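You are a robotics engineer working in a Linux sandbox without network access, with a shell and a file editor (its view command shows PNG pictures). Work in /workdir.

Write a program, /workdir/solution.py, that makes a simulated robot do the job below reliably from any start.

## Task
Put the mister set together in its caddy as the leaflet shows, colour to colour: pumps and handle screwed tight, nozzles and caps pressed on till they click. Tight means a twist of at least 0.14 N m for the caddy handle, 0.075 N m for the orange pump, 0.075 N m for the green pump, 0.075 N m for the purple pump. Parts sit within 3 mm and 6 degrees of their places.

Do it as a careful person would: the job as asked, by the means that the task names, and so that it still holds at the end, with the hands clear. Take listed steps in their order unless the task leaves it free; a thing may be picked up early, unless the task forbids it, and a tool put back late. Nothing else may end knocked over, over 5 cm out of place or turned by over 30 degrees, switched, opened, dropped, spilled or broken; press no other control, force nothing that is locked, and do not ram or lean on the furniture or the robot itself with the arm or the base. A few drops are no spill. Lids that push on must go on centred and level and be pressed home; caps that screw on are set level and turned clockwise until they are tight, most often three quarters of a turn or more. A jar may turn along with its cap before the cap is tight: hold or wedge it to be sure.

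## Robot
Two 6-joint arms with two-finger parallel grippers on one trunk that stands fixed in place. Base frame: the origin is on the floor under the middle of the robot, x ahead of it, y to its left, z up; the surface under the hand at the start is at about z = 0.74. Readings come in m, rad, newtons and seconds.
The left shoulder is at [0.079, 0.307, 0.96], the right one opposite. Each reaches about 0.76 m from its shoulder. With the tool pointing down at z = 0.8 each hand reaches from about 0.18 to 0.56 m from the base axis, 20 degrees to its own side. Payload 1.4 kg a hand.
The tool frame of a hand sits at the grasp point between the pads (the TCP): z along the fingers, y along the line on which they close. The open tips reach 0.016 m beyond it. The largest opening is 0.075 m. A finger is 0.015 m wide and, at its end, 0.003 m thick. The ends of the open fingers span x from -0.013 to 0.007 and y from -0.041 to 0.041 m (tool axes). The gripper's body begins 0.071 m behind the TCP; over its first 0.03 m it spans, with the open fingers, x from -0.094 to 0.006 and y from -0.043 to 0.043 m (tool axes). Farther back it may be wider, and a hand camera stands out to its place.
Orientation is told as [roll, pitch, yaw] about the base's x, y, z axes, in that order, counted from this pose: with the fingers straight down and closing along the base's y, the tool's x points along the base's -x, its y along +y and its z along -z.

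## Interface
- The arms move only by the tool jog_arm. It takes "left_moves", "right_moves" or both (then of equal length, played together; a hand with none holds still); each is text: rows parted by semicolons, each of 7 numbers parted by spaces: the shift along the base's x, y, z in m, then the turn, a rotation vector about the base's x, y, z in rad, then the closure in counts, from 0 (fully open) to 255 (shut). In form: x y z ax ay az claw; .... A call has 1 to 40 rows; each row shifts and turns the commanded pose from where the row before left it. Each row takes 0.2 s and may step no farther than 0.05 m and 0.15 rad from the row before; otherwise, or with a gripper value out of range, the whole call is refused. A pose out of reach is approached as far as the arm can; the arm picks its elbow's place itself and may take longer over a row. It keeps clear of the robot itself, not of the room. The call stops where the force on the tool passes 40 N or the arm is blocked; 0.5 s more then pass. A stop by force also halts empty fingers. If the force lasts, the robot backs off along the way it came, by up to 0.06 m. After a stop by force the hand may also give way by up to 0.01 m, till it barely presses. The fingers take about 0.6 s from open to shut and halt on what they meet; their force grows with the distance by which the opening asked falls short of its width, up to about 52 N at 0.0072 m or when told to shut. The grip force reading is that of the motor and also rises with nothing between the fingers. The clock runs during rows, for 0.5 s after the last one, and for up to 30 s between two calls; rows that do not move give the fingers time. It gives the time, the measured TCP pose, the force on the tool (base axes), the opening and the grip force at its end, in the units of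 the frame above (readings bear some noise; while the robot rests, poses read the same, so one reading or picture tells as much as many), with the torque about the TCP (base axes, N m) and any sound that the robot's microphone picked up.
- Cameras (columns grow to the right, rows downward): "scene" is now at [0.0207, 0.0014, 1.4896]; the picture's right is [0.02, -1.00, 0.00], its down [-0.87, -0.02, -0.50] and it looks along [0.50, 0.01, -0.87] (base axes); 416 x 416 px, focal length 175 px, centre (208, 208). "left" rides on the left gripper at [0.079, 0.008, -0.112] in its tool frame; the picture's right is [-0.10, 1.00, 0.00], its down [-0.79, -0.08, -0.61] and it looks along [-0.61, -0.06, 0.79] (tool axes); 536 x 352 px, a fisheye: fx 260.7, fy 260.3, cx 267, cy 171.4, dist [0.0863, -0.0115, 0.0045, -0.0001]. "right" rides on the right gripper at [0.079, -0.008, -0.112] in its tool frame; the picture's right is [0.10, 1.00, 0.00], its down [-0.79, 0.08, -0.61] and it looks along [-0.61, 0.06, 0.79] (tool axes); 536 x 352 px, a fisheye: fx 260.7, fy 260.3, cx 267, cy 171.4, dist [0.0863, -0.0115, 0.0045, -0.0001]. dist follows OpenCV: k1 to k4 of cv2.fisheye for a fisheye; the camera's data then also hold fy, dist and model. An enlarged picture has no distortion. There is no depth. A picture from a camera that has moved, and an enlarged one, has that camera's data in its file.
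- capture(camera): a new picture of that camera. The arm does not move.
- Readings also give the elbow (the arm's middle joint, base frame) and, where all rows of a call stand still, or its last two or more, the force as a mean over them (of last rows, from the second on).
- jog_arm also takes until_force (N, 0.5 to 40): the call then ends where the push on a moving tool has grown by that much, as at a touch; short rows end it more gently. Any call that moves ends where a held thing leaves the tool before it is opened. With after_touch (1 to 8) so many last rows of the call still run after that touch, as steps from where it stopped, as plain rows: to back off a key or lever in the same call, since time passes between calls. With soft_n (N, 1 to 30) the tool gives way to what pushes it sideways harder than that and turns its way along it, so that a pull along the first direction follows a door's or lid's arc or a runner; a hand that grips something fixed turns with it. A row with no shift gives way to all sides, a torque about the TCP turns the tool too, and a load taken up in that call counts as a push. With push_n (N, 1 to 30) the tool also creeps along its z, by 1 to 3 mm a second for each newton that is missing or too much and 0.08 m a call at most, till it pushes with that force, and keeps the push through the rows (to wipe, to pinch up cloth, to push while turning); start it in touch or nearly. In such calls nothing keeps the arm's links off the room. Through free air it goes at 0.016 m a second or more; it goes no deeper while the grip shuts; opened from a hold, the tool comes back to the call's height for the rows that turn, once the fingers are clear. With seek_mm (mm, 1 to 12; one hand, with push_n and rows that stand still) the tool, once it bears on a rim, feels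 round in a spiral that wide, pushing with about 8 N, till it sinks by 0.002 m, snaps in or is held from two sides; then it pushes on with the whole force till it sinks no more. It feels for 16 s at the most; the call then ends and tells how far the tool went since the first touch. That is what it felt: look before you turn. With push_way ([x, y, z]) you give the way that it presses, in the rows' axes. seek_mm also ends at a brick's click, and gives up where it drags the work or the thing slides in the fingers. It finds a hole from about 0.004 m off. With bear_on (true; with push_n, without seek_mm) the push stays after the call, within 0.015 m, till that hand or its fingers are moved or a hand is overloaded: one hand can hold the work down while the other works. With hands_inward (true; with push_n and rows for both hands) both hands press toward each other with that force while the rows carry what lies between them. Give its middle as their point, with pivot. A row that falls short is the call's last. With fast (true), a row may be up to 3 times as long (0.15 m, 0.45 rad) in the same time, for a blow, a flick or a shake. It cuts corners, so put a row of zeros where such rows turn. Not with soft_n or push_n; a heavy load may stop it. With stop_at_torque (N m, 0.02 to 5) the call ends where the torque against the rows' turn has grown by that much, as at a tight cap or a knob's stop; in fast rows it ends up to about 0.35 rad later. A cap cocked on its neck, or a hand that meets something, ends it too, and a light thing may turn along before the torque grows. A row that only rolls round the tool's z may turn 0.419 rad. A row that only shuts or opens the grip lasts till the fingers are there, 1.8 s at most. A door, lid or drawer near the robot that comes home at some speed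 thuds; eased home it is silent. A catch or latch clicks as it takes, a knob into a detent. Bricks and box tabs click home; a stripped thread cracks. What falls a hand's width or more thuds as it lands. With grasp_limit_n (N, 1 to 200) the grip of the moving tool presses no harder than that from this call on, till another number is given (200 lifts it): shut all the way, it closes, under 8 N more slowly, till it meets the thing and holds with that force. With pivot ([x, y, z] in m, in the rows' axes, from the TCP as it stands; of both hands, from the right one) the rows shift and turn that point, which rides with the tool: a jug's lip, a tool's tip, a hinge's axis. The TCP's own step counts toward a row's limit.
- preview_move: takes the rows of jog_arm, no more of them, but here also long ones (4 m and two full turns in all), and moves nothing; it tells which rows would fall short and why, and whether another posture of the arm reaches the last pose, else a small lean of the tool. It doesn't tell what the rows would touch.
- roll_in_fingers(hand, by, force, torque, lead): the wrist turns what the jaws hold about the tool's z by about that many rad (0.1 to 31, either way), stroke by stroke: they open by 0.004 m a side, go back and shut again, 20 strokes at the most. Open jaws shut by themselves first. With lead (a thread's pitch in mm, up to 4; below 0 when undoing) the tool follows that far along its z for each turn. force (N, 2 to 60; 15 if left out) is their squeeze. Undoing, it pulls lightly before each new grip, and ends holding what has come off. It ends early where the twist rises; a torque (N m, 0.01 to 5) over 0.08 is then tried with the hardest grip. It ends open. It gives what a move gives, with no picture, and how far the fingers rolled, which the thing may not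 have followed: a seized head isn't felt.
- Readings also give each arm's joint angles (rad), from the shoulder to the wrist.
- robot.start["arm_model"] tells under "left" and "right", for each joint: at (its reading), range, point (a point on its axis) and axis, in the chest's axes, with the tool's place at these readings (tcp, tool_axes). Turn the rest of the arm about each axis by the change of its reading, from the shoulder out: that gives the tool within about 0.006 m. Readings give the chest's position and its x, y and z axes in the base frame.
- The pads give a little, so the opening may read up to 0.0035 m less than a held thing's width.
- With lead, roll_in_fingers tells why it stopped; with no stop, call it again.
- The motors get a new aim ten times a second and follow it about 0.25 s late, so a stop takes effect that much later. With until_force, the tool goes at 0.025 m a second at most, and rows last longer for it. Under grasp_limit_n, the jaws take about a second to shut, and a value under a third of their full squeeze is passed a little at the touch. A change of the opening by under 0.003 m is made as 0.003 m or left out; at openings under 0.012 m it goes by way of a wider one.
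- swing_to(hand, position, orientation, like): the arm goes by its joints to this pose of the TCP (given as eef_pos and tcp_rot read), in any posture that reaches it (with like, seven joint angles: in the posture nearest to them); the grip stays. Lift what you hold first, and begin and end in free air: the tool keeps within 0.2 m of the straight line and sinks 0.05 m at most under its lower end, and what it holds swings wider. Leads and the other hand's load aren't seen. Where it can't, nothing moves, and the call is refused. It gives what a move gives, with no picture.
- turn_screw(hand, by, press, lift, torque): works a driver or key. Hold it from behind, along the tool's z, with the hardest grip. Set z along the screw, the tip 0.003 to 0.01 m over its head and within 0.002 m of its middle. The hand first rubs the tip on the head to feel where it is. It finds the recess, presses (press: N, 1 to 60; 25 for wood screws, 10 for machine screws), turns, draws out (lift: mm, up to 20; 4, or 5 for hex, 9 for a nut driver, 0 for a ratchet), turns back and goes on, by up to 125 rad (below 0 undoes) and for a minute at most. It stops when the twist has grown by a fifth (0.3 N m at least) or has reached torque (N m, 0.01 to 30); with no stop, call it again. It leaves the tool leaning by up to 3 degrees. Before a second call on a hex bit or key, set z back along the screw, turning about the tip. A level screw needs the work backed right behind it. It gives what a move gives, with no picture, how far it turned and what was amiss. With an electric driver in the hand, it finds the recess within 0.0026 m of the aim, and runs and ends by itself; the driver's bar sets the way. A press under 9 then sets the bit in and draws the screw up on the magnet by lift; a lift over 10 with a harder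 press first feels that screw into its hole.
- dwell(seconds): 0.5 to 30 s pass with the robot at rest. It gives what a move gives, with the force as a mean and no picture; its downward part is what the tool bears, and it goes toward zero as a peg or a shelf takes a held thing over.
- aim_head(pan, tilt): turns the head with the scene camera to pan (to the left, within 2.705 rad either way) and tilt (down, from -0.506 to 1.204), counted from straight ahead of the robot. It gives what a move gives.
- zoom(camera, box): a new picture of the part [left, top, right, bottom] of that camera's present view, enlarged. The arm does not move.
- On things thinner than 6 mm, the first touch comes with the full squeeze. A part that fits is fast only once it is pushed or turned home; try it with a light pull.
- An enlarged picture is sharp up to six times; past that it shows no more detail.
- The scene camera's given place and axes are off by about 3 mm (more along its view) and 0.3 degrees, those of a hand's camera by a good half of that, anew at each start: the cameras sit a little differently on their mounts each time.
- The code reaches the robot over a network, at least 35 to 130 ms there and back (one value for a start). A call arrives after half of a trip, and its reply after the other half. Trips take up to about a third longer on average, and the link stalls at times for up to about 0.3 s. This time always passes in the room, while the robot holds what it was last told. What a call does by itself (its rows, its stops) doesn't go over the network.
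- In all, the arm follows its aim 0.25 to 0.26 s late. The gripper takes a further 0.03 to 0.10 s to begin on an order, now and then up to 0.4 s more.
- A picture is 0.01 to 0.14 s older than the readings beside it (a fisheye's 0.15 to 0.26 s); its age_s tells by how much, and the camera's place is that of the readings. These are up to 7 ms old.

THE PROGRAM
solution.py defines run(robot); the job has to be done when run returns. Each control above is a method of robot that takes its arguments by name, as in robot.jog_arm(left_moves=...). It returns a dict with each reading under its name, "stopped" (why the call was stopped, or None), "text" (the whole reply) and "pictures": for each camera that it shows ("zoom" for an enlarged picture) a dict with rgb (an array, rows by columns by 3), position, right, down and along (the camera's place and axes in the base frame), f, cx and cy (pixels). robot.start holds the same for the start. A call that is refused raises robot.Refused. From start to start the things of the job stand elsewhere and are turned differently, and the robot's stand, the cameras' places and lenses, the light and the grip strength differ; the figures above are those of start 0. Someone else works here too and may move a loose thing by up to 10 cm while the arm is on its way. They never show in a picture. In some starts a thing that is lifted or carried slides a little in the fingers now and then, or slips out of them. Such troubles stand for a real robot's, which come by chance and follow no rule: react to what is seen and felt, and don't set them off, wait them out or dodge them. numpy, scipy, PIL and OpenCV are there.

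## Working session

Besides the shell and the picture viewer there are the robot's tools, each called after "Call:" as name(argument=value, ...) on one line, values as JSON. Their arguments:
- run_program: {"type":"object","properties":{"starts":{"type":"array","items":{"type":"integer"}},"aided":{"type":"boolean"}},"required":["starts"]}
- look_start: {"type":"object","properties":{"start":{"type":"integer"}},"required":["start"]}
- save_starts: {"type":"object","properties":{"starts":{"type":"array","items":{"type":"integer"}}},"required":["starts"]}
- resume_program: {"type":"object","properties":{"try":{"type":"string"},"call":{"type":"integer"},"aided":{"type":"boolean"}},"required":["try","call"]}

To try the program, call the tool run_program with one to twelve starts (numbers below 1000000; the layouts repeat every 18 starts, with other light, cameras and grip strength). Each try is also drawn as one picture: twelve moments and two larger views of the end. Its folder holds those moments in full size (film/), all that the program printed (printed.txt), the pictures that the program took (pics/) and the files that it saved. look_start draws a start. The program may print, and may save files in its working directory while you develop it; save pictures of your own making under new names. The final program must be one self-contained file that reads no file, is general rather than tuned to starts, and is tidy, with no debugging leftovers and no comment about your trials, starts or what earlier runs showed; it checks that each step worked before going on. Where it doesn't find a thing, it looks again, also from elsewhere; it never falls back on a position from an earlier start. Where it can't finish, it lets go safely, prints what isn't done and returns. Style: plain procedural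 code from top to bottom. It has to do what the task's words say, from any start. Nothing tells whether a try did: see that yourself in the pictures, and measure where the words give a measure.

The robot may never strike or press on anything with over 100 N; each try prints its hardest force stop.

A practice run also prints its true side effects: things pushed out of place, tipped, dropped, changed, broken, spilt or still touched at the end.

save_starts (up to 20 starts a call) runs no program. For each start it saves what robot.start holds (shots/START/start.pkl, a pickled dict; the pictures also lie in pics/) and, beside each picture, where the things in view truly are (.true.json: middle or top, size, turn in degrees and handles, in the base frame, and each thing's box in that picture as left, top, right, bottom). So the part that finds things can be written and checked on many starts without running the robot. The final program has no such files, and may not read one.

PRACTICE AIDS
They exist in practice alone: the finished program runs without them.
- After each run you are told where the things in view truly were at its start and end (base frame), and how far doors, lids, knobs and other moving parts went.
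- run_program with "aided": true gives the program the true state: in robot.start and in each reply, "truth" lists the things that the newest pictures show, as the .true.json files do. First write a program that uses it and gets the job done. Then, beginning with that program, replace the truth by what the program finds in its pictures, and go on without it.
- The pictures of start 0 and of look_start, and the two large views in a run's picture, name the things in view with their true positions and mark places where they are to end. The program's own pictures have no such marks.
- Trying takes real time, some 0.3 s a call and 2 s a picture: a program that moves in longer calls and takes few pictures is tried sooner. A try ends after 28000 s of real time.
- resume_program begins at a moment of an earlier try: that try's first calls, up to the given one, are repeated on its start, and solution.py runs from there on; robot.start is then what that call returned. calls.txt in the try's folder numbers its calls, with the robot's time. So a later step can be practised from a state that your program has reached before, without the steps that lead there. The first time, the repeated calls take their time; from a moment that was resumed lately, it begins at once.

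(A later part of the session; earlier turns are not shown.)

```bash
cd /workdir && cat src/p5_calibration.py src/p6_planning.py
```

```text
# ---------------------------------------------------------------- calibration on the caddy

# Usual size and spread of an arm's errors, in mm and mrad.
USUAL_ERRORS, ERROR_SPREAD = np.array([
    [(0, 12), (0, 10), (0, 10), (0, 30), (0, 30), (0, 40)],                 # offset of each joint
    [(0, 0.01), (0.5, 0.3), (0.3, 0.3), (7, 3), (11, 5), (0, 0.01)],        # sag for each N m
    [(2.5, 0.3), (0.2, 0.2), (0, 0.2), (0.2, 0.2), (0.7, 0.3), (0.9, 0.3)],  # play
    [(0, 1.6), (0, 1.6), (0, 1.8), (0, 2.5), (0, 2.5), (0, 2.5)],           # the camera's mount
    [(0, 5), (0, 4), (0, 2), (0, 4), (-14, 5), (0, 0.01)],                  # the arm's base
]).reshape(-1, 2).T / 1000
VIEW_SCATTER = np.diag(np.r_[np.full(3, 0.25 * MM), np.full(3, 0.0012)] ** 2)


def start_up(robot):
    start = robot.start
    for store in (world, arms, things):
        store.clear()
    world.update({'robot': robot, 'lens': dict(start['pictures']), 'scene fix': np.eye(4), 'table': 0.74,
                  'sightings': [], 'caddy places': []})
    for hand in HANDS:
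        arms[hand] = build_arm(start, hand)
        arms[hand].update(errors=USUAL_ERRORS.copy(), slack=np.zeros(6), band=FRICTION_BAND.copy(), bias=np.zeros(6),
                          claw=0, load=None, mount=inverse(read_pose(start, hand)) @ camera_pose(start['pictures'][hand]))
    take_reading(start)
    for arm in arms.values():
        arm['aim'], arm['command'] = arm['q'].copy(), chain(arm, arm['q'])[0]


def caddy_pose(place, table):
    return shift([place[0], place[1], table]) @ turn(UP * place[2])


def note_caddy_place(pose):
    """The caddy stands at a new place, roughly this one."""
    world['caddy places'].append(np.array([pose[0, 3], pose[1, 3], heading(pose[:, 0])]))
    set_caddy(caddy_pose(world['caddy places'][-1], world['table']))


def set_caddy(pose):
    """Put the caddy, and all that has been set into it, at a pose."""
    motion = pose @ inverse(things['caddy']['pose'])
    for name, thing in things.items():
        if name == 'caddy' or thing['state'] == 'set':
            thing['pose'] = motion @ thing['pose']


def note_sighting(hand, view, pose, covariance):
    """Keep the caddy's pose as a hand's camera saw it; the covariance is about the middle of its top."""
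    arm = arms[hand]
    world['sightings'].append(dict(hand=hand, q=arm['q'], slack=arm['slack'], place=len(world['caddy places']) - 1,
                                   seen=view['to camera'] @ pose @ shift(UP * CADDY_TOP),
                                   weight=np.linalg.cholesky(inverse(covariance + VIEW_SCATTER)).T))


def calibrate():
    """Find both arms' errors, the table's height and the caddy's places that best explain all sightings."""
    places = np.array(world['caddy places'])
    count = len(USUAL_ERRORS)
    groups = []
    for k, hand in enumerate(HANDS):
        own = [s for s in world['sightings'] if s['hand'] == hand]
        if own:
            groups.append((k, arms[hand], {key: np.array([s[key] for s in own]) for key in own[0]}))

    def misfit(x):
        errors = USUAL_ERRORS + x[:2 * count].reshape(2, count) * ERROR_SPREAD
        tops = np.array([caddy_pose(place, 0.74 + x[2 * count] * 0.003 + CADDY_TOP)
                         for place in places + x[2 * count + 1:].reshape(-1, 3) * [0.02, 0.02, 0.2]])
        out = [x]
        for k, arm, seen in groups:
            tools = tool_at(HANDS[k], seen['q'], seen['slack'], errors[k])
            gap = six_of(inverse(tops[seen['place']]) @ tools @ arm['mount'] @ nudge(errors[k, 18:24]) @ seen['seen'])
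            gap = np.einsum('nij,nj->ni', seen['weight'], gap)
            out.append((gap / (1 + (length(gap)[:, None] / 6) ** 2) ** 0.25).ravel())
        return np.concatenate(out)

    guess = [(arms[hand]['errors'] - USUAL_ERRORS) / ERROR_SPREAD for hand in HANDS]
    x = least_squares(misfit, np.r_[np.ravel(guess), (world['table'] - 0.74) / 0.003, np.zeros(places.size)], max_nfev=15, ftol=1e-4).x
    for k, hand in enumerate(HANDS):
        arms[hand]['errors'] = USUAL_ERRORS + x[k * count:(k + 1) * count] * ERROR_SPREAD
    world['table'] = 0.74 + x[2 * count] * 0.003
    world['caddy places'] = list(places + x[2 * count + 1:].reshape(-1, 3) * [0.02, 0.02, 0.2])
    set_caddy(caddy_pose(world['caddy places'][-1], world['table']))


def others_than(*names):
    return [thing for name, thing in things.items() if name not in names]


def fit_caddy(view, reach):
    pose = things['caddy']['pose']
    return fit(view, [('caddy', np.eye(4))], pose, pose @ shift(UP * CADDY_TOP), [0.02] * 3 + [0.06] * 3, reach, others_than('caddy'))


# ---------------------------------------------------------------- keeping clear of things

# The robot's plate, its arms' bases and its camera pole, as rounded boxes: low corner, high corner, rounding.
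ROBOT_BODY = [((-0.2, -0.43, 0.79), (0.16, 0.43, 0.851), 0.01), ((0, 0, 0), (0, 0, 1.5), 0.04),
              ((0.06, 0.3, 0.8), (0.074, 0.3, 0.96), 0.056), ((0.06, -0.3, 0.8), (0.074, -0.3, 0.96), 0.056)]
PARKED = np.array([-1.4, 0.0, 1.6, 1.42, np.pi / 2, 0.0])


def hand_balls(width):
    """The gripper and its camera as balls (x, y, z, radius) in the tool's frame."""
    balls = []
    for height in np.array([-14.5, -10, -5, 1, 8, 16, 25, 35, 46, 57]) * MM:
        back, front, thick = (np.interp(height, FINGER[:, 0], FINGER[:, i]) for i in (1, 2, 3))
        for x in np.linspace(back + thick / 2, front - thick / 2, int((front - back) / max(thick, 5 * MM)) + 2):
            balls += [(x, side * (width + thick) / 2, -height, thick / 2) for side in (-1, 1)]
    balls += [(x, y, -0.079, 0.015) for x in np.linspace(-0.082, -0.006, 5) for y in np.linspace(-0.032, 0.032, 4)]
    balls += [(-0.045, 0, -height, 0.032) for height in (0.11, 0.135, 0.16, 0.185)]
    balls += [(x, 0.1 * x * side, -0.124, 0.007) for x in np.linspace(0, 0.065, 6) for side in (-1, 1)]
    balls += [(0.085, side * 0.008, -0.122, 0.017) for side in (-1, 1)]
    balls = np.array(balls)
    balls[:, 3] += 0.03 * (FINGER_TIP - balls[:, 2])
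    return balls


def load_balls(kind, hold):
    """A held part as small balls in the tool's frame."""
    if kind in BLOCKS:
        points = np.array(list(itertools.product(np.linspace(-1, 1, 9), np.linspace(-1, 1, 9), (0, 1)))) * BLOCKS[kind]
    else:
        profile = SHAPES[kind]['profile']
        marks = np.vstack([np.linspace(a, b, int(length(b - a) / 0.008) + 2) for a, b in zip(profile, profile[1:])])
        points = np.vstack([ring(UP * z, r, 1.0)[0][::1 if r > 0.005 else 3] for z, r in marks])
    return np.c_[apply(hold, points), np.zeros(len(points))]


def clearance(hand, q, balls, skip=(), floor=0.0):
    """For each set of motor angles, the least gap from the arm and the balls to the things and to a floor at the table."""
    arm = arms[hand]
    q = np.atleast_2d(q)
    tools, (_, joints, axes) = tool_at(hand, q), chain(arm, q)
    outward = unit(joints[:, 4] - joints[:, 5] - ((joints[:, 4] - joints[:, 5]) * axes[:, 5]).sum(1)[:, None] * axes[:, 5])
    links = [joints[:, 4] + 0.028 * outward] + [joints[:, 3] + s * (joints[:, 2] - joints[:, 3]) for s in (0, 0.2, 0.4)]
    centres = np.concatenate([balls[:, :3] @ tools[:, :3, :3].transpose(0, 2, 1) + tools[:, None, :3, 3], np.stack(links, 1)], 1)
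    radii = np.broadcast_to(np.r_[balls[:, 3], np.full(len(links), 0.042)], centres.shape[:2])
    gaps = np.minimum(centres[..., 2] - radii - world['table'] - floor, 0.06)
    for low, high, radius in ROBOT_BODY:
        outside = length(np.maximum(np.maximum(low - centres, centres - high), 0)) - radius - radii
        gaps = np.minimum(gaps, 3 * outside)
    for name, thing in things.items():
        if name not in skip and name != arm['load']:
            near = length(centres - middle_of(thing)) - radii < extent_of(thing) + 0.06
            gaps[near] = np.minimum(gaps[near], distance_to(thing, centres[near]) - radii[near])
    return gaps.min(1)


def middle_of(thing):
    height = BLOCKS[thing['kind']][2] if thing['kind'] in BLOCKS else SHAPES[thing['kind']]['height']
    return apply(thing['pose'], UP * height / 2)


def extent_of(thing):
    if thing['kind'] in BLOCKS:
        return length(BLOCKS[thing['kind']] * [1, 1, 0.5])
    return np.hypot(SHAPES[thing['kind']]['height'] / 2, SHAPES[thing['kind']]['radius'])


def balls_now(hand):
    arm = arms[hand]
    balls = hand_balls(arm['width'])
    return np.vstack([balls, load_balls(things[arm['load']]['kind'], arm['hold'])]) if arm['load'] else balls


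def raised(hand, q, angle):
    """The angles with the shoulder drawn back, which lifts the hand anywhere in the arm's reach."""
    limits = arms[hand]['range']
    return np.clip(q + angle * np.array([0, -1, 0, 1, 0, 0]), np.minimum(limits[:, 0] + 0.05, q), np.maximum(limits[:, 1] - 0.05, q))


def travel(hand, goal, margin=0.025, pace=1.0):
    """Go to motor angles by the lowest of some arched ways that keeps a margin from everything."""
    start, balls = arms[hand]['q'], balls_now(hand)
    ends = clearance(hand, [start, goal], balls)
    best = (-np.inf, None)
    for lifts in sorted(itertools.product((0, 0.08, 0.18, 0.3, 0.45, 0.65), repeat=2), key=sum):
        corners = [start, raised(hand, start, lifts[0]), raised(hand, goal, lifts[1]), goal]
        path = np.vstack([np.linspace(a, b, int(np.abs(b - a).max() / 0.05) + 2) for a, b in zip(corners, corners[1:])])
        tips = chain(arms[hand], path)[0][:, :3, 3]
        wanted = np.minimum(margin, np.minimum(ends[0] + 0.15 * length(tips - tips[0]), ends[1] + 0.15 * length(tips - tips[-1])))
        spare = (clearance(hand, path, balls) - wanted).min()
        if spare > best[0]:
            best = (spare, corners[1:])
        if spare > -0.002:
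            break
    if best[0] < -0.6 * margin:
        raise Trouble('no clear way for the %s arm' % hand)
    return follow(hand, best[1], pace)


def park(hand):
    """Fold an arm out to its side, clear of the other arm and of the scene camera's view."""
    if np.abs(PARKED - arms[hand]['q']).max() > 0.1:
        travel(hand, PARKED, 0.04)


def take_turn(hand):
    park(HANDS[1 - HANDS.index(hand)])


def viewpoint(hand, point, yaw, tilt, distance, lean=0.0):
    """The tool pose whose camera sees a point at a distance, just clear of the fingertips."""
    pose = turn(level(yaw) * lean) @ tool_pose([0, 0, 0], yaw, tilt)
    camera = pose @ arms[hand]['mount']
    return shift(point - apply(camera, unit(np.array([0, -0.33, 1])) * distance)) @ pose


def azimuth_from(hand, point):
    return heading(point - arms[hand]['point'][0])


def sight_caddy(hand, count, reach):
    """Look at the caddy from postures that differ as much as they can, and calibrate on what is seen."""
    take_turn(hand)
    open_to(hand, FULL_OPENING)
    top = apply(things['caddy']['pose'], UP * CADDY_TOP)
    poses = np.array([viewpoint(hand, top, azimuth_from(hand, top) + yaw, tilt, distance, lean) for yaw, tilt, distance, lean in
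                      itertools.product(np.linspace(-1.5, 1.5, 7), (-0.25, 0, 0.25, 0.5), (0.24, 0.3), (-0.4, 0, 0.4))])
    options, room = motor_angles(hand, poses)
    usable = (room > 0.1) & (clearance(hand, options, hand_balls(FULL_OPENING)) > 0.045)
    options, steepness = options[usable], unit((poses[usable] @ arms[hand]['mount'])[:, :3, 3] - top)[:, 2]
    taken = [np.zeros(6)] + [s['q'] for s in world['sightings'] if s['hand'] == hand]
    good = 0
    for _ in range(2 * count):
        if good == count or not len(options):
            break
        novelty = length((options[:, None] - np.array(taken)) * [1, 1, 1, 1, 1.5, 0.5]).min(1)
        taken.append(options[np.argmax(novelty * steepness ** (100 * reach))])
        travel(hand, taken[-1], 0.045)
        rest(hand)
        view = look(hand, top, 0.11 + reach)
        pose, share, covariance = fit_caddy(view, reach)
        if share > 0.7:
            note_sighting(hand, view, pose, covariance)
            calibrate()
            good, reach = good + 1, max(reach * 0.6, 0.006)
    if good < min(count, 3):
        raise Trouble('the %s camera does not find the caddy' % hand)
```

```bash
cd /workdir && cat src/p7_handling.py src/p8_assembly.py src/p9_survey.py
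```

```text
# ---------------------------------------------------------------- picking and placing

# For each kind: the height at which the pads take it, its width there and the squeeze (N).
GRIPS = {'bottle': (47 * MM, 36 * MM, 18), 'funnel': (37 * MM, 36 * MM, 15), 'pump': (66 * MM, 27 * MM, 20),
         'nozzle': (11 * MM, 14.4 * MM, 20), 'cap': (19 * MM, 27 * MM, 15), 'handle': (131 * MM, 27.6 * MM, 30)}
LEANS = np.radians(np.arange(-170, 181, 10))
YAWS = np.radians(np.arange(-180, 180, 12))
STAND_OFF = 50 * MM


def hold_for(kind, lean, depth=10 * MM):
    """A part's pose in the tool's frame, with its axis crossing the pads and the fingers leaning against it."""
    return shift([-4 * MM, 0, depth]) @ inverse(tool_pose(UP * GRIPS[kind][0], 0, lean))


def is_lying(pose):
    return abs(pose[2, 2]) < 0.8


def spins_of(pose):
    """The equal poses of a round part that let the jaws close level: all round if it stands, two if it lies."""
    if not is_lying(pose):
        return np.array([pose @ turn(UP * yaw) for yaw in YAWS])
    rise = heading(pose[2, :2])
    return np.array([pose @ turn(UP * yaw) for yaw in (rise, rise + np.pi)])


def strain_of(hand, tools, width, skip, back, load=None):
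    """How awkward it is to come to each of these tool poses along its way back; infinite where it cannot be done."""
    cost = np.full(len(tools), np.inf)
    ways = np.array([tools] * 3)
    ways[..., :3, 3] += np.array([0, 0.4, 1])[:, None, None] * back
    q, room = motor_angles(hand, ways)
    usable = (room.min(0) > 0.03) & (tools[:, 2, 2] < -0.3)
    if usable.any():
        balls = hand_balls(width) if load is None else np.vstack([hand_balls(width), load])
        gap = clearance(hand, q[:, usable].reshape(-1, 6), balls, skip, -3 * MM).reshape(3, -1).min(0)
        lowest = (hand_balls(width)[:, :3] @ tools[usable, 2, :3].T - hand_balls(width)[:, 3:]).min(0) + tools[usable, 2, 3]
        cost[usable] = np.where((gap > 0.5 * MM) & (lowest > world['table'] + 0.5 * MM),
                                (np.maximum(12 * MM - gap, 0) / (4 * MM)) ** 2
                                + (np.maximum(0.2 - room.min(0)[usable], 0) / 0.08) ** 2
                                + (np.maximum(1.25 - q[0, usable, 2], 0) / 0.2) ** 2
                                + (np.arccos(-tools[usable, 2, 2]) / 0.6) ** 2 + 0.3 * q[0, usable, 5] ** 2, np.inf)
    return cost


def best_grasp(hand, name, lean):
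    """The easiest way to take a part with the fingers at this lean: cost, tool pose and opening."""
    thing = things[name]
    best = (np.inf, None, None)
    for extra, depth, price in ((20 * MM, 10 * MM, 0), (10 * MM, 10 * MM, 2), (10 * MM, 13 * MM, 4)):
        if best[0] > price + 3:
            tools = spins_of(thing['pose']) @ inverse(hold_for(thing['kind'], lean, depth))
            width = GRIPS[thing['kind']][1] + extra
            cost = price + strain_of(hand, tools, width, [name], -STAND_OFF * tools[:, :3, 2])
            if cost.min() < best[0]:
                best = (cost.min(), tools[np.argmin(cost)], width)
    return best


def best_spin(hand, name, hold, poses, rise, skip=()):
    """The easiest of several poses at which to set a held part down: cost and pose."""
    cost = strain_of(hand, poses @ inverse(hold), GRIPS[things[name]['kind']][1] + 8 * MM, [name, *skip], UP * rise)
    return cost.min(), poses[np.argmin(cost)]


def refit(view, name, reach):
    """Fit a part that rests on something to a picture, and keep its new pose if the picture bears it out."""
    thing = things[name]
    frame = shift(middle_of(thing)) @ turn(UP * heading(thing['pose'][:, 2]))
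    spread = [reach, reach, 1 * MM] + ([0, 0.05, 0.3] if is_lying(thing['pose']) else [0.003, 0.003, 0])
    pose, share, _ = fit(view, [(thing['kind'], np.eye(4))], thing['pose'], frame, spread, reach, others_than(name))
    if share > 0.5:
        thing['pose'] = pose
    return share


def look_at(hand, name, reach):
    return look(hand, middle_of(things[name]), extent_of(things[name]) + reach)


def refit_load(hand, view, spread=2 * MM):
    """Fit the held part's pose in the fingers to a picture."""
    arm = arms[hand]
    thing, tool = things[arm['load']], tool_now(hand)
    pose, share, _ = fit(view, [(thing['kind'], np.eye(4))], thing['pose'], tool @ shift([-4 * MM, 0, 10 * MM]),
                         [spread, 1.5 * MM, spread, 0.015, 20 * spread, 0.015], 1.5 * spread)
    if share > 0.5:
        arm['hold'], thing['pose'] = inverse(tool) @ pose, pose
    return share


def pick(hand, name, tool, width):
    """Look at a part from close by, take it and lift it."""
    arm, thing = arms[hand], things[name]
    take_turn(hand)
    open_to(hand, width)
    travel(hand, motor_angles(hand, tool @ shift(-UP * STAND_OFF))[0])
    rest(hand)
    before = thing['pose']
    if refit(look_at(hand, name, 15 * MM), name, 12 * MM) < 0.5:
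        raise Trouble('the %s is not where it was' % name)
    tool = thing['pose'] @ inverse(before) @ tool
    glide(hand, tool @ shift(-UP * 25 * MM))
    glide(hand, tool, 0.3)
    squeeze(hand, GRIPS[thing['kind']][2])
    hold = inverse(tool_now(hand)) @ thing['pose']
    off_centre = apply(hold, UP * GRIPS[thing['kind']][0])[1]
    arm.update(load=name, hold=shift([0, -off_centre, 0]) @ hold)
    thing['state'] = 'held'
    glide(hand, shift(UP * 40 * MM) @ tool_now(hand), 0.4)
    rest(hand)
    return refit_load(hand, look_at(hand, name, 5 * MM))


def let_go(hand, state):
    arm = arms[hand]
    things[arm['load']]['state'], arm['load'] = state, None
    open_to(hand, arm['width'] + 10 * MM)


def back_off(hand):
    tool = tool_now(hand)
    glide(hand, shift(unit(UP - tool[:3, 2]) * 45 * MM) @ tool, 0.5)


# ---------------------------------------------------------------- setting a part on its seat

# For each kind: the height of its place over its seat's foot, and how far above that place it passes over
# everything, meets the seat's mouth, and comes to rest by itself.
FITS = {kind: dict(zip(('place', 'clear', 'mouth', 'rest'), np.array(heights) * MM)) for kind, heights in {
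    'funnel': (9, 17, 16, 0), 'bottle': (9, 17.6, 17, 0), 'pump': (17.5, 65.2, 10.2, 6),
    'nozzle': (79.2, 7.7, 7.5, 7.5), 'cap': (71, 22, 8, 8), 'handle': (28.4, 12.6, 12.3, 4)}.items()}


def seat_of(name):
    kind, colour = things[name]['kind'], things[name]['colour']
    return {'pump': '%s bottle' % colour, 'nozzle': '%s pump' % colour, 'cap': '%s pump' % colour}.get(kind, 'caddy')


def place_of(name):
    kind, colour = things[name]['kind'], things[name]['colour']
    across = {'bottle': SOCKETS.get(colour), 'funnel': FUNNEL_HOLE}.get(kind, (0, 0))
    return things[seat_of(name)]['pose'] @ shift([*across, FITS[kind]['place']])


def stack_under(name):
    """The parts that are set in the socket where this one belongs, from the bottle up."""
    colour = things[name]['colour']
    return [other for other in ('%s %s' % (colour, kind) for kind in ('bottle', 'pump', 'nozzle'))
            if other != name and other in things and things[other]['state'] == 'set']


def moved_to(pose, place):
    """A round part's pose, brought to a place with as little turning as it needs."""
    pose = swing(pose[:3, 2], place[:3, 2]) @ pose
    return shift(place[:3, 3] - pose[:3, 3]) @ pose


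def refit_seat(view, name, reach):
    """Fit what a part goes on to a picture: the caddy, or the stack in its socket."""
    if seat_of(name) == 'caddy':
        before = things['caddy']['pose']
        pose, share, _ = fit(view, [('caddy', np.eye(4))], before, before @ shift(UP * CADDY_TOP),
                             [reach, reach, 0.7 * MM, 0.002, 0.002, 5 * reach], reach, others_than('caddy'))
        if share > 0.6:
            set_caddy(pose)
        return share
    stack = stack_under(name)
    before = things[stack[0]]['pose']
    pieces = [(things[part]['kind'], inverse(before) @ things[part]['pose']) for part in stack]
    upright = moved_to(before, shift(before[:3, 3]))
    pose, share, _ = fit(view, pieces, upright, upright, [reach, reach, 0.6 * MM, 0.008, 0.008, 0], reach, others_than(*stack))
    if share > 0.5:
        for part, (_, inner) in zip(stack, pieces):
            things[part]['pose'] = pose @ inner
    return share


def check_both(hand, name, reach):
    """Measure the held part and its seat in one picture."""
    thing = things[name]
    ends = np.array([middle_of(thing), place_of(name)[:3, 3] - UP * 15 * MM])
    view = look(hand, ends.mean(0), length(ends[1] - ends[0]) / 2 + (70 if seat_of(name) == 'caddy' else 30) * MM)
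    if refit_load(hand, view) < 0.5:
        raise Trouble('the %s is no longer in the hand' % name)
    if refit_seat(view, name, reach) < 0.5:
        raise Trouble('the seat of the %s is not where it was' % name)


def lip_of(name):
    """The point of a part, in its own frame, that meets the seat's mouth."""
    return UP * (56 * MM if things[name]['kind'] == 'pump' else 0)


def enter(hand, name, spin):
    """Bring a held part down on its seat. Plunges that end in the air show by how much the aim must be trimmed."""
    arm, heights, lip = arms[hand], FITS[things[name]['kind']], lip_of(name)
    lead = lead_down(hand, shift(UP * heights['mouth']) @ spin @ inverse(arm['hold']))
    trim = np.zeros(3)

    def go_to(height, drop):
        goal = shift(offset) @ moved_to(spin, place_of(name)) @ shift(UP * height)
        plunge(hand, shift(trim) @ goal @ inverse(arm['hold']), max(drop, height_over_place(name) - height), lead)
        miss = apply(things[name]['pose'], lip) - apply(goal, lip)
        say('   plunge to %.1f' % (height * 1000), 'miss', miss * 1000, 'trim', trim * 1000)
        return miss

    outward = level(azimuth_from(hand, spin[:3, 3]))
    for attempt, (out, across) in enumerate(((0, 0), (0, 0), (1, 0), (-1, 0), (0, 1), (0, -1), (1.5, 1), (-1.5, -1), (1.5, -1), (-1.5, 1))):
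        offset = (out * outward + across * np.cross(UP, outward)) * 0.7 * MM
        if attempt == 0:
            trim = trim - go_to(heights['clear'] + 13 * MM, 18 * MM)
        trim = trim - go_to(heights['clear'] + 6 * MM, 18 * MM) * (0.8 if attempt == 0 else 0.3)
        check_both(hand, name, 3 * MM)
        for count in range(5):
            miss = go_to(heights['mouth'] + 4.5 * MM, 18 * MM)
            trim = trim - 0.5 * miss
            if length(miss[:2]) < (0.45 + 0.1 * count) * MM and abs(miss[2]) < 2 * MM:
                break
        sinks_in = heights['rest'] < heights['mouth'] - 5 * MM
        go_to(heights['mouth'] - (6 if sinks_in else 3) * MM, 27 * MM)
        if not sinks_in or height_over_place(name) < heights['mouth'] - 3 * MM:
            return
    raise Trouble('the %s does not go in' % name)


def height_over_place(name):
    return apply(inverse(place_of(name)), things[name]['pose'][:3, 3])[2]


def inspect(hand, name, guesses):
    """Look at a part that has been left on its seat, and give its height over its place."""
    thing = things[name]
    thing['pose'] = place_of(name) @ shift(UP * guesses[0])
    ends = np.array([middle_of(thing), place_of(name)[:3, 3] - UP * 15 * MM])
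    view = look(hand, ends.mean(0), length(ends[1] - ends[0]) / 2 + (70 if seat_of(name) == 'caddy' else 30) * MM)
    refit_seat(view, name, 4 * MM)
    starts = [place_of(name) @ shift(UP * guess) for guess in guesses]
    pose, share, _ = max((fit(view, [(thing['kind'], np.eye(4))], start, start, [0.5 * MM, 0.5 * MM, 2 * MM, 0.015, 0.015, 0],
                              3 * MM, others_than(name)) for start in starts), key=lambda result: result[1])
    off = apply(inverse(place_of(name)), pose[:3, 3])
    say('  inspect', name, 'off', off * 1000, 'tilt %.1f' % np.degrees(angle_between(pose[:3, 2], UP)), 'share %.2f' % share)
    if share < 0.5:
        raise Trouble('the %s is not on its seat' % name)
    thing['pose'] = pose
    return off[2]


# ---------------------------------------------------------------- finding things

AREA = np.array([[0.17, -0.5], [0.88, 0.5]])  # ahead and to the left, as the head faces at the start
TILE = 76


def overview():
    """One sharp picture of the work area, pieced together from enlarged pictures of the scene camera."""
    lens, pose = world['lens']['scene'], camera_now('scene')
    whole = {'to camera': inverse(pose), 'f': lens['f'], 'centre': np.array([lens['cx'], lens['cy']])}
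    corners = list(itertools.product(*AREA.T, (world['table'], world['table'] + 0.06)))
    corners = project(whole, apply(turn(UP * heading(pose[:, 2])), corners))
    size = np.array(lens['rgb'].shape[1::-1])
    counts = np.minimum(np.ceil(np.ptp(corners, axis=0) / TILE), size // TILE).astype(int)
    first = np.clip((corners.min(0) + corners.max(0) - counts * TILE) / 2, 0, size - counts * TILE).astype(int)
    tiles = [[world['robot'].zoom(camera='scene', box=[int(v) for v in (left, top, left + TILE, top + TILE)])['pictures']['zoom']
              for left in first[0] + TILE * np.arange(counts[0])] for top in first[1] + TILE * np.arange(counts[1])]
    corner = tiles[0][0]
    return with_shades({'camera': 'scene', 'rgb': np.vstack([np.hstack([tile['rgb'] for tile in row]) for row in tiles]),
                        'f': corner['f'], 'centre': np.array([corner['cx'], corner['cy']]) - 0.5,
                        'eye': pose[:3, 3], 'to camera': inverse(pose)})
```

```bash
cd /workdir && cat src/devhook.py tools/build.py tools/lib.py tools/lay.py tools/mont.py exp/common.py; for f in e10 e12 e13 e17 e18; do echo "#### $f"; cat exp/$f.py; done
```

```text
# ================= dev hooks (never in the final file)
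import pickle as _pickle, time as _time, os as _os, traceback as _tb
np.set_printoptions(linewidth=200, suppress=True, precision=2)
_DEV = dict(calls=0, views=0, fits=0, log=open('dev.txt', 'w', buffering=1), reuse=None)
def say(*a):
    print('[%d %.0fs]' % (_DEV['calls'], world.get('reading', {}).get('t', 0)), *a, file=_DEV['log'])
class _Counting:
    def __init__(s, robot): s.r = robot; s.start = robot.start; s.Refused = robot.Refused
    def __getattr__(s, name):
        def call(**k):
            _DEV['calls'] += 1
            r = getattr(s.r, name)(**k)
            extra = [l for l in r.get('text', '').split('\n') if l and not l.startswith(('left_', 'right_', 'chest', 'head', 't:', 'taken')) and 'joints allow' not in l and 'times; it has' not in l]
            if extra: say('  ROBOT', name, extra)
            if 'truth' in r: _DEV.setdefault('truth', {}).update({t['name']: t for t in r['truth']})
            return r
        return call
_look0, _fit0 = look, fit
def look(camera, point, radius):
    view = _look0(camera, point, radius); _DEV['views'] += 1; view['n'] = _DEV['views']
    _os.makedirs('v', exist_ok=True)
    _pickle.dump(dict(view={k: v for k, v in view.items() if k not in ('shades', 'smooth')}, arms=arms, things=things, table=world['table']), open('v/%03d.pkl' % view['n'], 'wb'))
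    return view
def fit(view, pieces, pose, frame, spread, reach, others=()):
    out = _fit0(view, pieces, pose, frame, spread, reach, others)
    im = view.setdefault('draw', np.clip(view['rgb'][..., ::-1] * 1.15, 0, 255).astype(np.uint8))
    P, T = visible_lines(view, pieces, out[0], others)
    if len(P):
        for u in project(view, apply(out[0], P)): cv2.circle(im, (int(round(u[0])), int(round(u[1]))), 1, (0, 255, 255) if out[1] > .6 else (0, 0, 255), -1)
    cv2.imwrite('v/%03d.jpg' % view['n'], im)
    d = six_of(inverse(frame) @ out[0] @ inverse(pose) @ frame)
    say('  fit v%d' % view['n'], view['camera'], [p[0] for p in pieces], 'share %.2f n %d' % (out[1], len(P)), 'd', d[:3] * 1000, np.degrees(d[3:]), 'sd', np.sqrt(np.diag(out[2]))[:3] * 1000)
    return out
def checkpoint(name):
    _pickle.dump(dict(world={k: v for k, v in world.items() if k != 'robot'}, arms=arms, things=things, calls=_DEV['calls'], views=_DEV['views'], truth=_DEV.get('truth', {})), open('cp_%s.pkl' % name, 'wb'))
    say('CHECKPOINT', name, 'call', _DEV['calls'])
def restore(robot, path):
    d = _pickle.load(open('/workdir/runs/' + path, 'rb'))
    for store, key in ((world, 'world'), (arms, 'arms'), (things, 'things')): store.clear(); store.update(d[key])
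    world['robot'] = robot; _DEV['calls'] = d['calls']; _DEV['views'] = d['views']; _DEV['truth'] = d['truth']
def things_from_truth():
    for n, t in _DEV['truth'].items():
        if 'size' not in t: continue
        c = np.array(t['centre']); w = n.split()
        if n == 'bamboo caddy': things['caddy'] = dict(kind='caddy', colour=None, state='loose', pose=caddy_pose([c[0], c[1], np.radians(t['yaw'] + 180)], .74))
        elif n == 'pump holder': things['rack'] = dict(kind='rack', colour=None, state='loose', pose=caddy_pose([c[0], c[1], np.radians(t['yaw'])], .74))
        elif w[-1] in SHAPES:
            k = w[-1]; name = n if w[0] in COLOURS else k
            things[name] = dict(kind=k, colour=w[0] if w[0] in COLOURS else None, state='loose', pose=shift(c - UP * SHAPES[k]['height'] / 2))
def run(robot):
    t0 = _time.process_time()
    try:
        experiment(_Counting(robot))
    except Exception:
        say(_tb.format_exc()); print(_tb.format_exc()[-600:])
    say('END cpu %.0f' % (_time.process_time() - t0))
    checkpoint('end')
import sys, glob
src = ''.join(open(f).read() for f in sorted(glob.glob('/workdir/src/p[0-9]*.py')))
if len(sys.argv) > 1:
    src += ('_final_run = run\n' if '\ndef run(' in src else '') + open('/workdir/src/devhook.py').read() + '\n' + ''.join(open(f).read() for f in sys.argv[1:])
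src = src.rstrip() + '\n'
import re, collections
dup = [n for n, c in collections.Counter(re.findall(r'^def (\w+)', src, re.M)).items() if c > 1 and n not in ('look', 'fit', 'run')]
if dup: print('DUPLICATE', dup)
compile(src, 'solution.py', 'exec')
open('/workdir/solution.py', 'w').write(src)
"""offline access to the program's functions:  from lib import *"""
import glob, pickle, sys, json
exec(compile(''.join(open(f).read() for f in sorted(glob.glob('/workdir/src/p[0-9]*.py'))), 'prog', 'exec'))
np.set_printoptions(linewidth=200, suppress=True, precision=2)
def load_view(path):
    d = pickle.load(open(path if path.startswith('/') else '/workdir/runs/' + path, 'rb'))
    arms.clear(); arms.update(d['arms']); things.clear(); things.update(d['things']); world['table'] = d['table']
    return with_shades(d['view'])
import json, glob, pickle, numpy as np
def truth(s):
    d={}
    for f in glob.glob(f'/workdir/shots/{s}/pics/*.true.json'):
        for t in json.load(open(f))['things']:
            d[t['name']]=t
    return d
if __name__=='__main__':
    allt=[truth(s) for s in range(18)]
    for n in ['pump holder','pink mailer right inner wall']:
        print([ (s,d[n]) for s,d in enumerate(allt) if n in d][:2])
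    for n in ['purple bottle', 'purple cap', 'purple nozzle', 'purple pump', 'refill funnel']:
        print(n)
        print('   ', ' | '.join('%d:%.0f,%.0f,%.0f y%.0f t%d'%(s,*(np.array(d[n]['centre'])*1000),d[n]['yaw'],d[n]['tilt']) if ('pump' in n or 'caddy' in n or 'funnel' in n) else '%.0f,%.0f%s'%(*(np.array(d[n]['centre'][:2])*1000), '' if d[n]['tilt']==0 else ' t%d'%d[n]['tilt']) for s,d in enumerate(allt) if n in d))
import sys, cv2, numpy as np
def mont(files, out, cols=3, size=None, labels=True):
    ims=[cv2.imread(f) if isinstance(f,str) else f for f in files]
    if size:
        ims=[cv2.resize(i,(size,int(i.shape[0]*size/i.shape[1])),interpolation=cv2.INTER_CUBIC if size>i.shape[1] else cv2.INTER_AREA) for i in ims]
    h=max(i.shape[0] for i in ims); w=max(i.shape[1] for i in ims)
    rows=(len(ims)+cols-1)//cols
    M=np.zeros((rows*h,cols*w,3),np.uint8)
    for k,i in enumerate(ims):
        M[k//cols*h:k//cols*h+i.shape[0],k%cols*w:k%cols*w+i.shape[1]]=i
        if labels and isinstance(files[k],str):
            cv2.putText(M,files[k].split('/')[-1][:-4],(k%cols*w+2,k//cols*h+12),0,0.4,(0,255,255),1)
    cv2.imwrite(out,M)
if __name__=='__main__':
    mont(sys.argv[4:],sys.argv[1],int(sys.argv[2]),int(sys.argv[3]) or None)
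def aided_start(robot, n=8):
    start_up(robot)
    _DEV['truth'] = {t['name']: t for t in robot.start['truth']}
    for h in HANDS: park(h)
    robot.capture(camera='scene')
    things_from_truth(); say(list(things))
    note_caddy_place(things['caddy']['pose'])
    for h in HANDS[::-1]:
        sight_caddy(h, n, 0.035)
        say(h, (arms[h]['errors'] * 1000).reshape(5, 6), world['table'] * 1000, world['caddy places'][-1] * 1000)
    checkpoint('cal')
def plan(name, target, rise, skip=(), hands=HANDS):
    best = (np.inf,)
    for h in hands:
        for lean in LEANS:
            c, tool, width = best_grasp(h, name, lean)
            if c < best[0]:
                c2, pose = best_spin(h, name, hold_for(things[name]['kind'], lean), spins_of(target), rise, skip)
                if c + c2 < best[0]: best = (c + c2, h, lean, tool, width)
    say('plan', name, best[:3])
    return best
def state(tag, h):
    r = world['reading']; a = arms[h]
    s = ''
    if a['load']:
        p = inverse(things['caddy']['pose']) @ things[a['load']]['pose']; s = 'foot %s axis %s' % (p[:3, 3] * 1000, p[:2, 2] * 57.3)
    say(tag, s, 'w %.1f' % (a['width'] * 1000), 'F', np.array(r[h + '_ft_force']), 'M', np.array(r[h + '_moment']), 'lag', ((a['aim'] - a['q']) * 1000).round(0))
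def tr(name):
    t = _DEV['truth'].get(name); say('   truth', name, t and {k: v for k, v in t.items() if k not in ('name', 'box', 'size')})
def truth_to_arm():
    t = _DEV['truth']['bamboo caddy']
    M = things['caddy']['pose'] @ inverse(caddy_pose([*t['centre'][:2], np.radians(t['yaw'] + 180)], .74))
    M = shift(things['caddy']['pose'][:3, 3] - [*t['centre'][:2], .74])
    for n, th in things.items():
        if n != 'caddy' and th['state'] == 'loose':
            if th['kind'] == 'pump':
                t = _DEV['truth'][n]; th['pose'] = shift(t['centre']) @ turn(UP * np.radians(t['yaw'])) @ turn([0, np.radians(t['tilt']), 0]) @ shift(-UP * .0435)
            th['pose'] = M @ th['pose']
def view_from(h, point, yaw, tilt, dist, radius):
    for dt in (0, -.1, -.2, .1, .2, -.3, .3):
        q, room = motor_angles(h, viewpoint(h, point, azimuth_from(h, point) + yaw, tilt + dt, dist))
        if room > .05 and clearance(h, q, balls_now(h))[0] > .012:
            travel(h, q); rest(h)
            return look(h, point, radius)
    say('no view', point, yaw, tilt)
def scan_pump(h, n):
    take_turn(h); open_to(h, .075)
    th = things[n]; mid = middle_of(th)
    v = view_from(h, mid, 0, 0.05, .24, .07); best = (0,)
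    for y in np.arange(0, 6.28, .2):
        P = about(mid, turn(UP * y)) @ th['pose']
        o = _fit0(v, [('pump', np.eye(4))], P, shift(mid) @ turn(UP * heading(P[:, 2])), [.01, .01, .001, 0, .05, .2], .008)
        if o[1] > best[0]: best = (o[1], o[0])
    th['pose'] = best[1]; refit(v, n, .004)
def fetch(name, target, rise, skip=(), hands=HANDS):
    _, h, lean, tool, width = plan(name, target, rise, skip, hands)
    pick(h, name, tool, width); state('picked', h)
    return h
def resync():
    for h in HANDS:
        if 'command' not in arms[h]: relax(h)
def foot_z(h):
    return (inverse(things['caddy']['pose']) @ things[arms[h]['load']]['pose'])[2, 3] * 1000
def screw_plan(h, name, axis, skip):
    kind = things[name]['kind']; best = (-np.inf,)
    yaws = np.radians(np.arange(-174, 181, 6)) + azimuth_from(h, axis[:3, 3])
    for lean in np.radians(np.arange(0, 51, 10)):
        tools = np.array([shift(axis[:3, 3]) @ turn(UP * y) @ inverse(hold_for(kind, lean)) for y in yaws])
        cost = strain_of(h, tools, GRIPS[kind][1] + .012, [name, *skip], UP * .012)
        q = motor_angles(h, tools)[0]
        for n in range(4, 22):
            for i in range(len(yaws) - n):
                c = cost[i:i + n + 1]
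                if np.isfinite(c).all() and np.abs(np.diff(q[i:i + n + 1], axis=0)).max() < .5:
                    score = 3 * np.log(n) - c.max() * .5 - c.mean() * .5
                    if score > best[0]: best = (score, lean, yaws[i + n], yaws[i], tools[i:i + n + 1][::-1])
    say('screw plan', h, best[0], np.degrees(best[1:4]) if len(best) > 1 else None)
    return best
def twist_now(h, axis):
    r = world['reading']; F = np.array(r[h + '_ft_force']); M = np.array(r[h + '_moment'])
    a = arms[h]; J = jacobian(a, a['q'], axis)
    W = np.linalg.solve(J.T, -STIFFNESS * (a['aim'] - a['q']))
    return (M + np.cross(tool_now(h)[:3, 3] - axis, F))[2], W[5], F[2]
#### e10
def experiment(robot):
    restore(robot, '019_start0/cp_pump_in.pkl')
    h, name, seat = 'right', 'green pump', 'green bottle'; a = arms[h]
    things[seat]['pose'] = things['caddy']['pose'] @ shift([*SOCKETS['green'], .009])
    glide(h, tool_now(h), .2); let_go(h, 'set')
    things[name]['pose'] = things[seat]['pose'] @ shift(UP * .0235)
    back_off(h); rest(h); refit(look_at(h, name, .01), name, .003); tr(name); tr(seat)
    things[name]['pose'] = things[seat]['pose'] @ shift(UP * .0235)
    screw_plan('left', name, things[name]['pose'], [seat])
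    _, lean, y0, y1, tools = screw_plan(h, name, things[name]['pose'], [seat])
    axis = apply(things[name]['pose'], UP * .066); point = apply(inverse(tools[0]), axis)
    travel(h, motor_angles(h, shift(UP * .04) @ tools[0])[0]); glide(h, tools[0], .3)
    checkpoint('ready')
    path = motor_angles(h, tools)[0]
    for k in range(7):
        say('grip', (apply(tool_now(h), point) - axis) * 1000, squeeze(h, 20) * 1000)
        pressed = np.array([q + bearing(h, q, point, 5) for q in path])
        send(h, [pressed[0]])
        half = len(path) // 2
        for part in (pressed[:half + 1], pressed[half:]):
            way = np.clip(np.gradient(part, axis=0) / .003, -1, 1)
            send(h, part + way * FRICTION_BAND)
            say(' twist', np.array(twist_now(h, axis)) * [1000, 1000, 1], 'at', (apply(tool_now(h), point) - axis) * 1000, 'w', a['width'] * 1000)
        robot.capture(camera=h); tr(name); tr(seat)
        follow(h, [path[-1]], .3, learn=False)
        open_to(h, .039)
        follow(h, path[::-1], .8, learn=False)
    look_at(h, name, .01)
    checkpoint('screwed')
    robot.aim_head(pan=2.6, tilt=-.4)
#### e12
def experiment(robot):
    restore(robot, '020_start0/cp_screwed.pkl')
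    h, name, seat = 'right', 'green pump', 'green bottle'; a = arms[h]
    things[name]['pose'] = things[seat]['pose'] @ shift(UP * .0175)
    _, lean, y0, y1, tools = screw_plan(h, name, things[name]['pose'], [seat])
    tools = tools[5:14]
    axis = apply(things[name]['pose'], UP * .066); point = apply(inverse(tools[0]), axis)
    path = motor_angles(h, tools)[0]
    follow(h, [path[0]], .5)
    inward = unit((things['caddy']['pose'][:3, 3] - axis) * [1, 1, 0])
    for push, side, moment, stop in ((12, 0, 0, None), (12, 2, .2, .1), (12, 2, .2, None), (12, 2, .5, .15), (12, 2, .5, None), (15, 4, .5, None), (15, 4, .9, None), (20, 6, 1.2, None)):
        squeeze(h, 45)
        lean = about(apply(things[seat]['pose'], UP * .008), turn(np.cross(UP, inward) * (.05 if side else 0)))
        leaned = motor_angles(h, lean @ tools)[0]
        wrench = np.r_[side * inward - UP * push, np.cross(UP, inward) * moment]
        pressed = np.array([q + jacobian(a, q, axis).T @ wrench / STIFFNESS for q in leaned])
        send(h, np.linspace(a['aim'], pressed[0], 4)[1:])
        way = np.clip(np.gradient(pressed, axis=0) / .003, -1, 1)
        try:
            for part in ((slice(0, 9),) if stop else (slice(0, 4), slice(4, 7), slice(7, 9))):
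                send(h, (pressed + way * FRICTION_BAND)[part], **({'stop_at_torque': stop} if stop else {}))
                say(push, side, moment, stop, ' twist %.0f' % (twist_now(h, axis)[0] * 1000), world['reading'][h + '_ft_force'], world['reading'][h + '_moment'], 'at', (apply(tool_now(h), point) - axis) * 1000)
        except Stopped as e:
            say(push, side, moment, stop, e, np.degrees(rotation_vector(tool_now(h) @ inverse(tools[0]))))
        robot.capture(camera=h); t = _DEV['truth']; say('   rel', (t[name]['yaw'] - t[seat]['yaw']) % 360, t[seat]['yaw'], t[name]['tilt'], t[name]['foot_top_z'], t['bamboo caddy']['yaw'], t['bamboo caddy']['centre'])
        k = int(np.argmin(length(path - a['q'])))
        follow(h, [path[k]], .3, learn=False)
        open_to(h, .039)
        follow(h, path[:k + 1][::-1], .8, learn=False)
    robot.aim_head(pan=2.6, tilt=-.4)
#### e13
def press(h, point, forces):
    a = arms[h]; base = a['aim'].copy(); q = a['q'].copy()
    for f in forces:
        r = send(h, np.linspace(a['aim'], base + bearing(h, q, point, f), 3)[1:]); state(' press %d' % f, h)
        if 'click' in r['text']: return True
def experiment(robot):
    restore(robot, '020_start0/cp_screwed.pkl')
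    back_off('right')
    things['green pump']['pose'] = things['green bottle']['pose'] @ shift(UP * .0175)
    for name, z, mouth, grip in (('green nozzle', .080, .0055, 30), ('green cap', .0695, .0078, 30)):
        kind = things[name]['kind']; GRIPS[kind] = (*GRIPS[kind][:2], grip)
        seat = 'green pump'; target = things[seat]['pose'] @ shift(UP * z); rise = .012 if kind == 'nozzle' else .03
        skip = [seat, 'green nozzle']
        h = fetch(name, target, rise, skip)
        state0 = things['green nozzle']
        _, pose = best_spin(h, name, arms[h]['hold'], spins_of(target), rise, skip)
        goal = pose @ inverse(arms[h]['hold'])
        travel(h, motor_angles(h, shift(UP * (rise + .015)) @ goal)[0], pace=.7); rest(h)
        v = look(h, apply(target, UP * .01), .04); refit_load(h, v)
        before = things[seat]['pose']; refit(v, seat, .003)
        pose = shift((things[seat]['pose'] - before)[:3, 3] * [1, 1, 0]) @ pose
        goal = pose @ inverse(arms[h]['hold']); foot = arms[h]['hold'][:3, 3]
        checkpoint(kind + '_hover')
        trim = rehearse(h, goal, foot, mouth + .006, np.zeros(3), (0, .8, .5))
        plunge(h, shift(trim) @ goal, mouth + .018, -.003); state('plunged', h)
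        say('target', apply(inverse(things['caddy']['pose']), pose[:3, 3]) * 1000)
        look_at(h, name, .015); robot.capture(camera=h); tr(name); tr(seat)
        press(h, foot, (4, 8, 12, 16, 20, 24))
        fit(look_at(h, name, .015), [(kind, np.eye(4))], things[name]['pose'], things[name]['pose'], [.001] * 6, .002); robot.capture(camera=h); tr(name); tr(seat)
        glide(h, goal, .3); let_go(h, 'set'); things[name]['pose'] = pose
        back_off(h); rest(h); refit(look_at(h, name, .015), name, .003); robot.capture(camera=h); tr(name); tr(seat)
        checkpoint(kind)
    name = 'handle'; target = things['caddy']['pose'] @ shift(UP * DISC_TOP)
    h = fetch(name, target, .02)
    goal = hover(h, name, target, .02, 'caddy'); foot = arms[h]['hold'][:3, 3]
    checkpoint('handle_hover')
    trim = rehearse(h, goal, foot, .018, np.zeros(3), (0, .8, .5))
    plunge(h, shift(trim) @ goal, .03, 0); state('plunged', h)
    refit_load(h, look_at(h, name, .005)); robot.capture(camera=h); tr('caddy handle')
    checkpoint('handle_on')
    robot.aim_head(pan=2.6, tilt=-.4)
#### e17
def peek(robot, h):
    robot.capture(camera=h); t = _DEV['truth']
    say('      ', *[(n[-4:], t[n]['centre'], t[n]['tilt'], t[n]['yaw']) for n in ('bamboo caddy', 'caddy handle')])
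def plunge2(hand, goal, drop, step):
    heights = np.linspace(drop, 0, int(round(drop / step)) + 1)
    path = motor_angles(hand, np.array([shift(UP * height) @ goal for height in heights]))[0]
    lead = FRICTION_BAND * np.clip((path[-1] - path[-2]) / 0.0005, -1, 1) * [0, 1, 1, 1, 0, 0]
    send(hand, [path[0] - lead, path[0] - lead, *(path[1:] + lead)])
    return path
def experiment(robot):
    restore(robot, '020_start0/cp_screwed.pkl')
    back_off('right')
    things['green pump']['pose'] = things['green bottle']['pose'] @ shift(UP * .0175)
    name = 'handle'; GRIPS[name] = (.131, .0276, 50)
    h = fetch(name, place_of(name), .02); a = arms[h]
    _, spin = best_spin(h, name, a['hold'], spins_of(place_of(name)), .02, ['caddy'])
    travel(h, motor_angles(h, shift(UP * .04) @ spin @ inverse(a['hold']))[0], pace=.7); rest(h)
    check_both(h, name, .006)
    enter(h, name, spin); state('entered', h); peek(robot, h); point = a['hold'][:3, 3]
    sink(h, height_over_place(name) - .004, point, 3); state('sunk', h); peek(robot, h)
    checkpoint('handle_on')
    high = height_over_place(name)
    glide(h, tool_now(h), .2); let_go(h, 'set'); peek(robot, h)
    back_off(h); rest(h); peek(robot, h)
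    high = inspect(h, name, [high])
    things[name]['pose'] = place_of(name) @ shift(UP * high)
    _, lean, y0, y1, tools = screw_plan(h, name, things[name]['pose'], [])
    rel = inverse(shift(things[name]['pose'][:3, 3])) @ tools
    point = apply(inverse(rel[0]), UP * .131)
    travel(h, motor_angles(h, shift(UP * .04) @ tools[0])[0]); glide(h, tools[0], .3)
    for k in range(16):
        high = inspect(h, name, [high])
        tools = shift(place_of(name)[:3, 3] + UP * high) @ rel; axis = apply(tools[0], point)
        path = motor_angles(h, tools)[0]
        follow(h, [path[0]], .3, learn=False)
        squeeze(h, 30)
        pressed = np.array([q + bearing(h, q, point, 4) for q in path])
        pressed = pressed + np.clip(np.gradient(pressed, axis=0) / .003, -1, 1) * a['band'] - a['bias']
        half = len(path) // 2
        for part in (pressed[:half + 1], pressed[half:]):
            send(h, part)
            say(' twist %.0f' % (twist_now(h, axis)[0] * 1000), world['reading'][h + '_ft_force'], 'at', (apply(tool_now(h), point) - axis) * 1000); peek(robot, h)
        follow(h, [path[-1]], .3, learn=False)
        open_to(h, .040)
        follow(h, path[::-1], .8, learn=False)
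        if abs(_DEV['truth']['bamboo caddy']['yaw'] + 175) > 12: break
    checkpoint('tight')
    robot.aim_head(pan=2.6, tilt=-.4)
#### e18
def experiment(robot):
    start_up(robot)
    _DEV['truth'] = {t['name']: t for t in robot.start['truth']}
    for h in HANDS: park(h)
    robot.capture(camera='scene')
    v = overview()
    _pickle.dump(dict(view={k: x for k, x in v.items() if k not in ('shades', 'smooth')}, arms=arms, things={}, table=.74, truth=_DEV['truth']), open('survey.pkl', 'wb'))
    cv2.imwrite('survey.jpg', v['rgb'][..., ::-1])
    robot.aim_head(pan=2.6, tilt=-.4)
```

```bash
cd /workdir && mkdir -p tmp && python3 - <<'E'
import cv2,glob
for f in sorted(glob.glob('runs/03[23]_start*/survey.jpg')): print(f, cv2.imread(f).shape)
E
python3 tools/mont.py tmp/m.png 3 640 runs/033_start2[789]/survey.jpg runs/033_start3[0-5]/survey.jpg
```

```text
runs/032_start18/survey.jpg (832, 2080, 3)
runs/032_start19/survey.jpg (832, 2080, 3)
runs/032_start20/survey.jpg (2080, 2080, 3)
runs/032_start21/survey.jpg (1248, 2080, 3)
runs/032_start22/survey.jpg (832, 2080, 3)
runs/032_start23/survey.jpg (1248, 2080, 3)
runs/032_start24/survey.jpg (1248, 2080, 3)
runs/032_start25/survey.jpg (832, 2080, 3)
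runs/032_start26/survey.jpg (1248, 2080, 3)
runs/033_start27/survey.jpg (832, 1664, 3)
runs/033_start28/survey.jpg (832, 1664, 3)
runs/033_start29/survey.jpg (832, 1664, 3)
runs/033_start30/survey.jpg (832, 1664, 3)
runs/033_start31/survey.jpg (832, 1664, 3)
runs/033_start32/survey.jpg (832, 1664, 3)
runs/033_start33/survey.jpg (832, 1664, 3)
runs/033_start34/survey.jpg (832, 1664, 3)
runs/033_start35/survey.jpg (832, 1664, 3)
```

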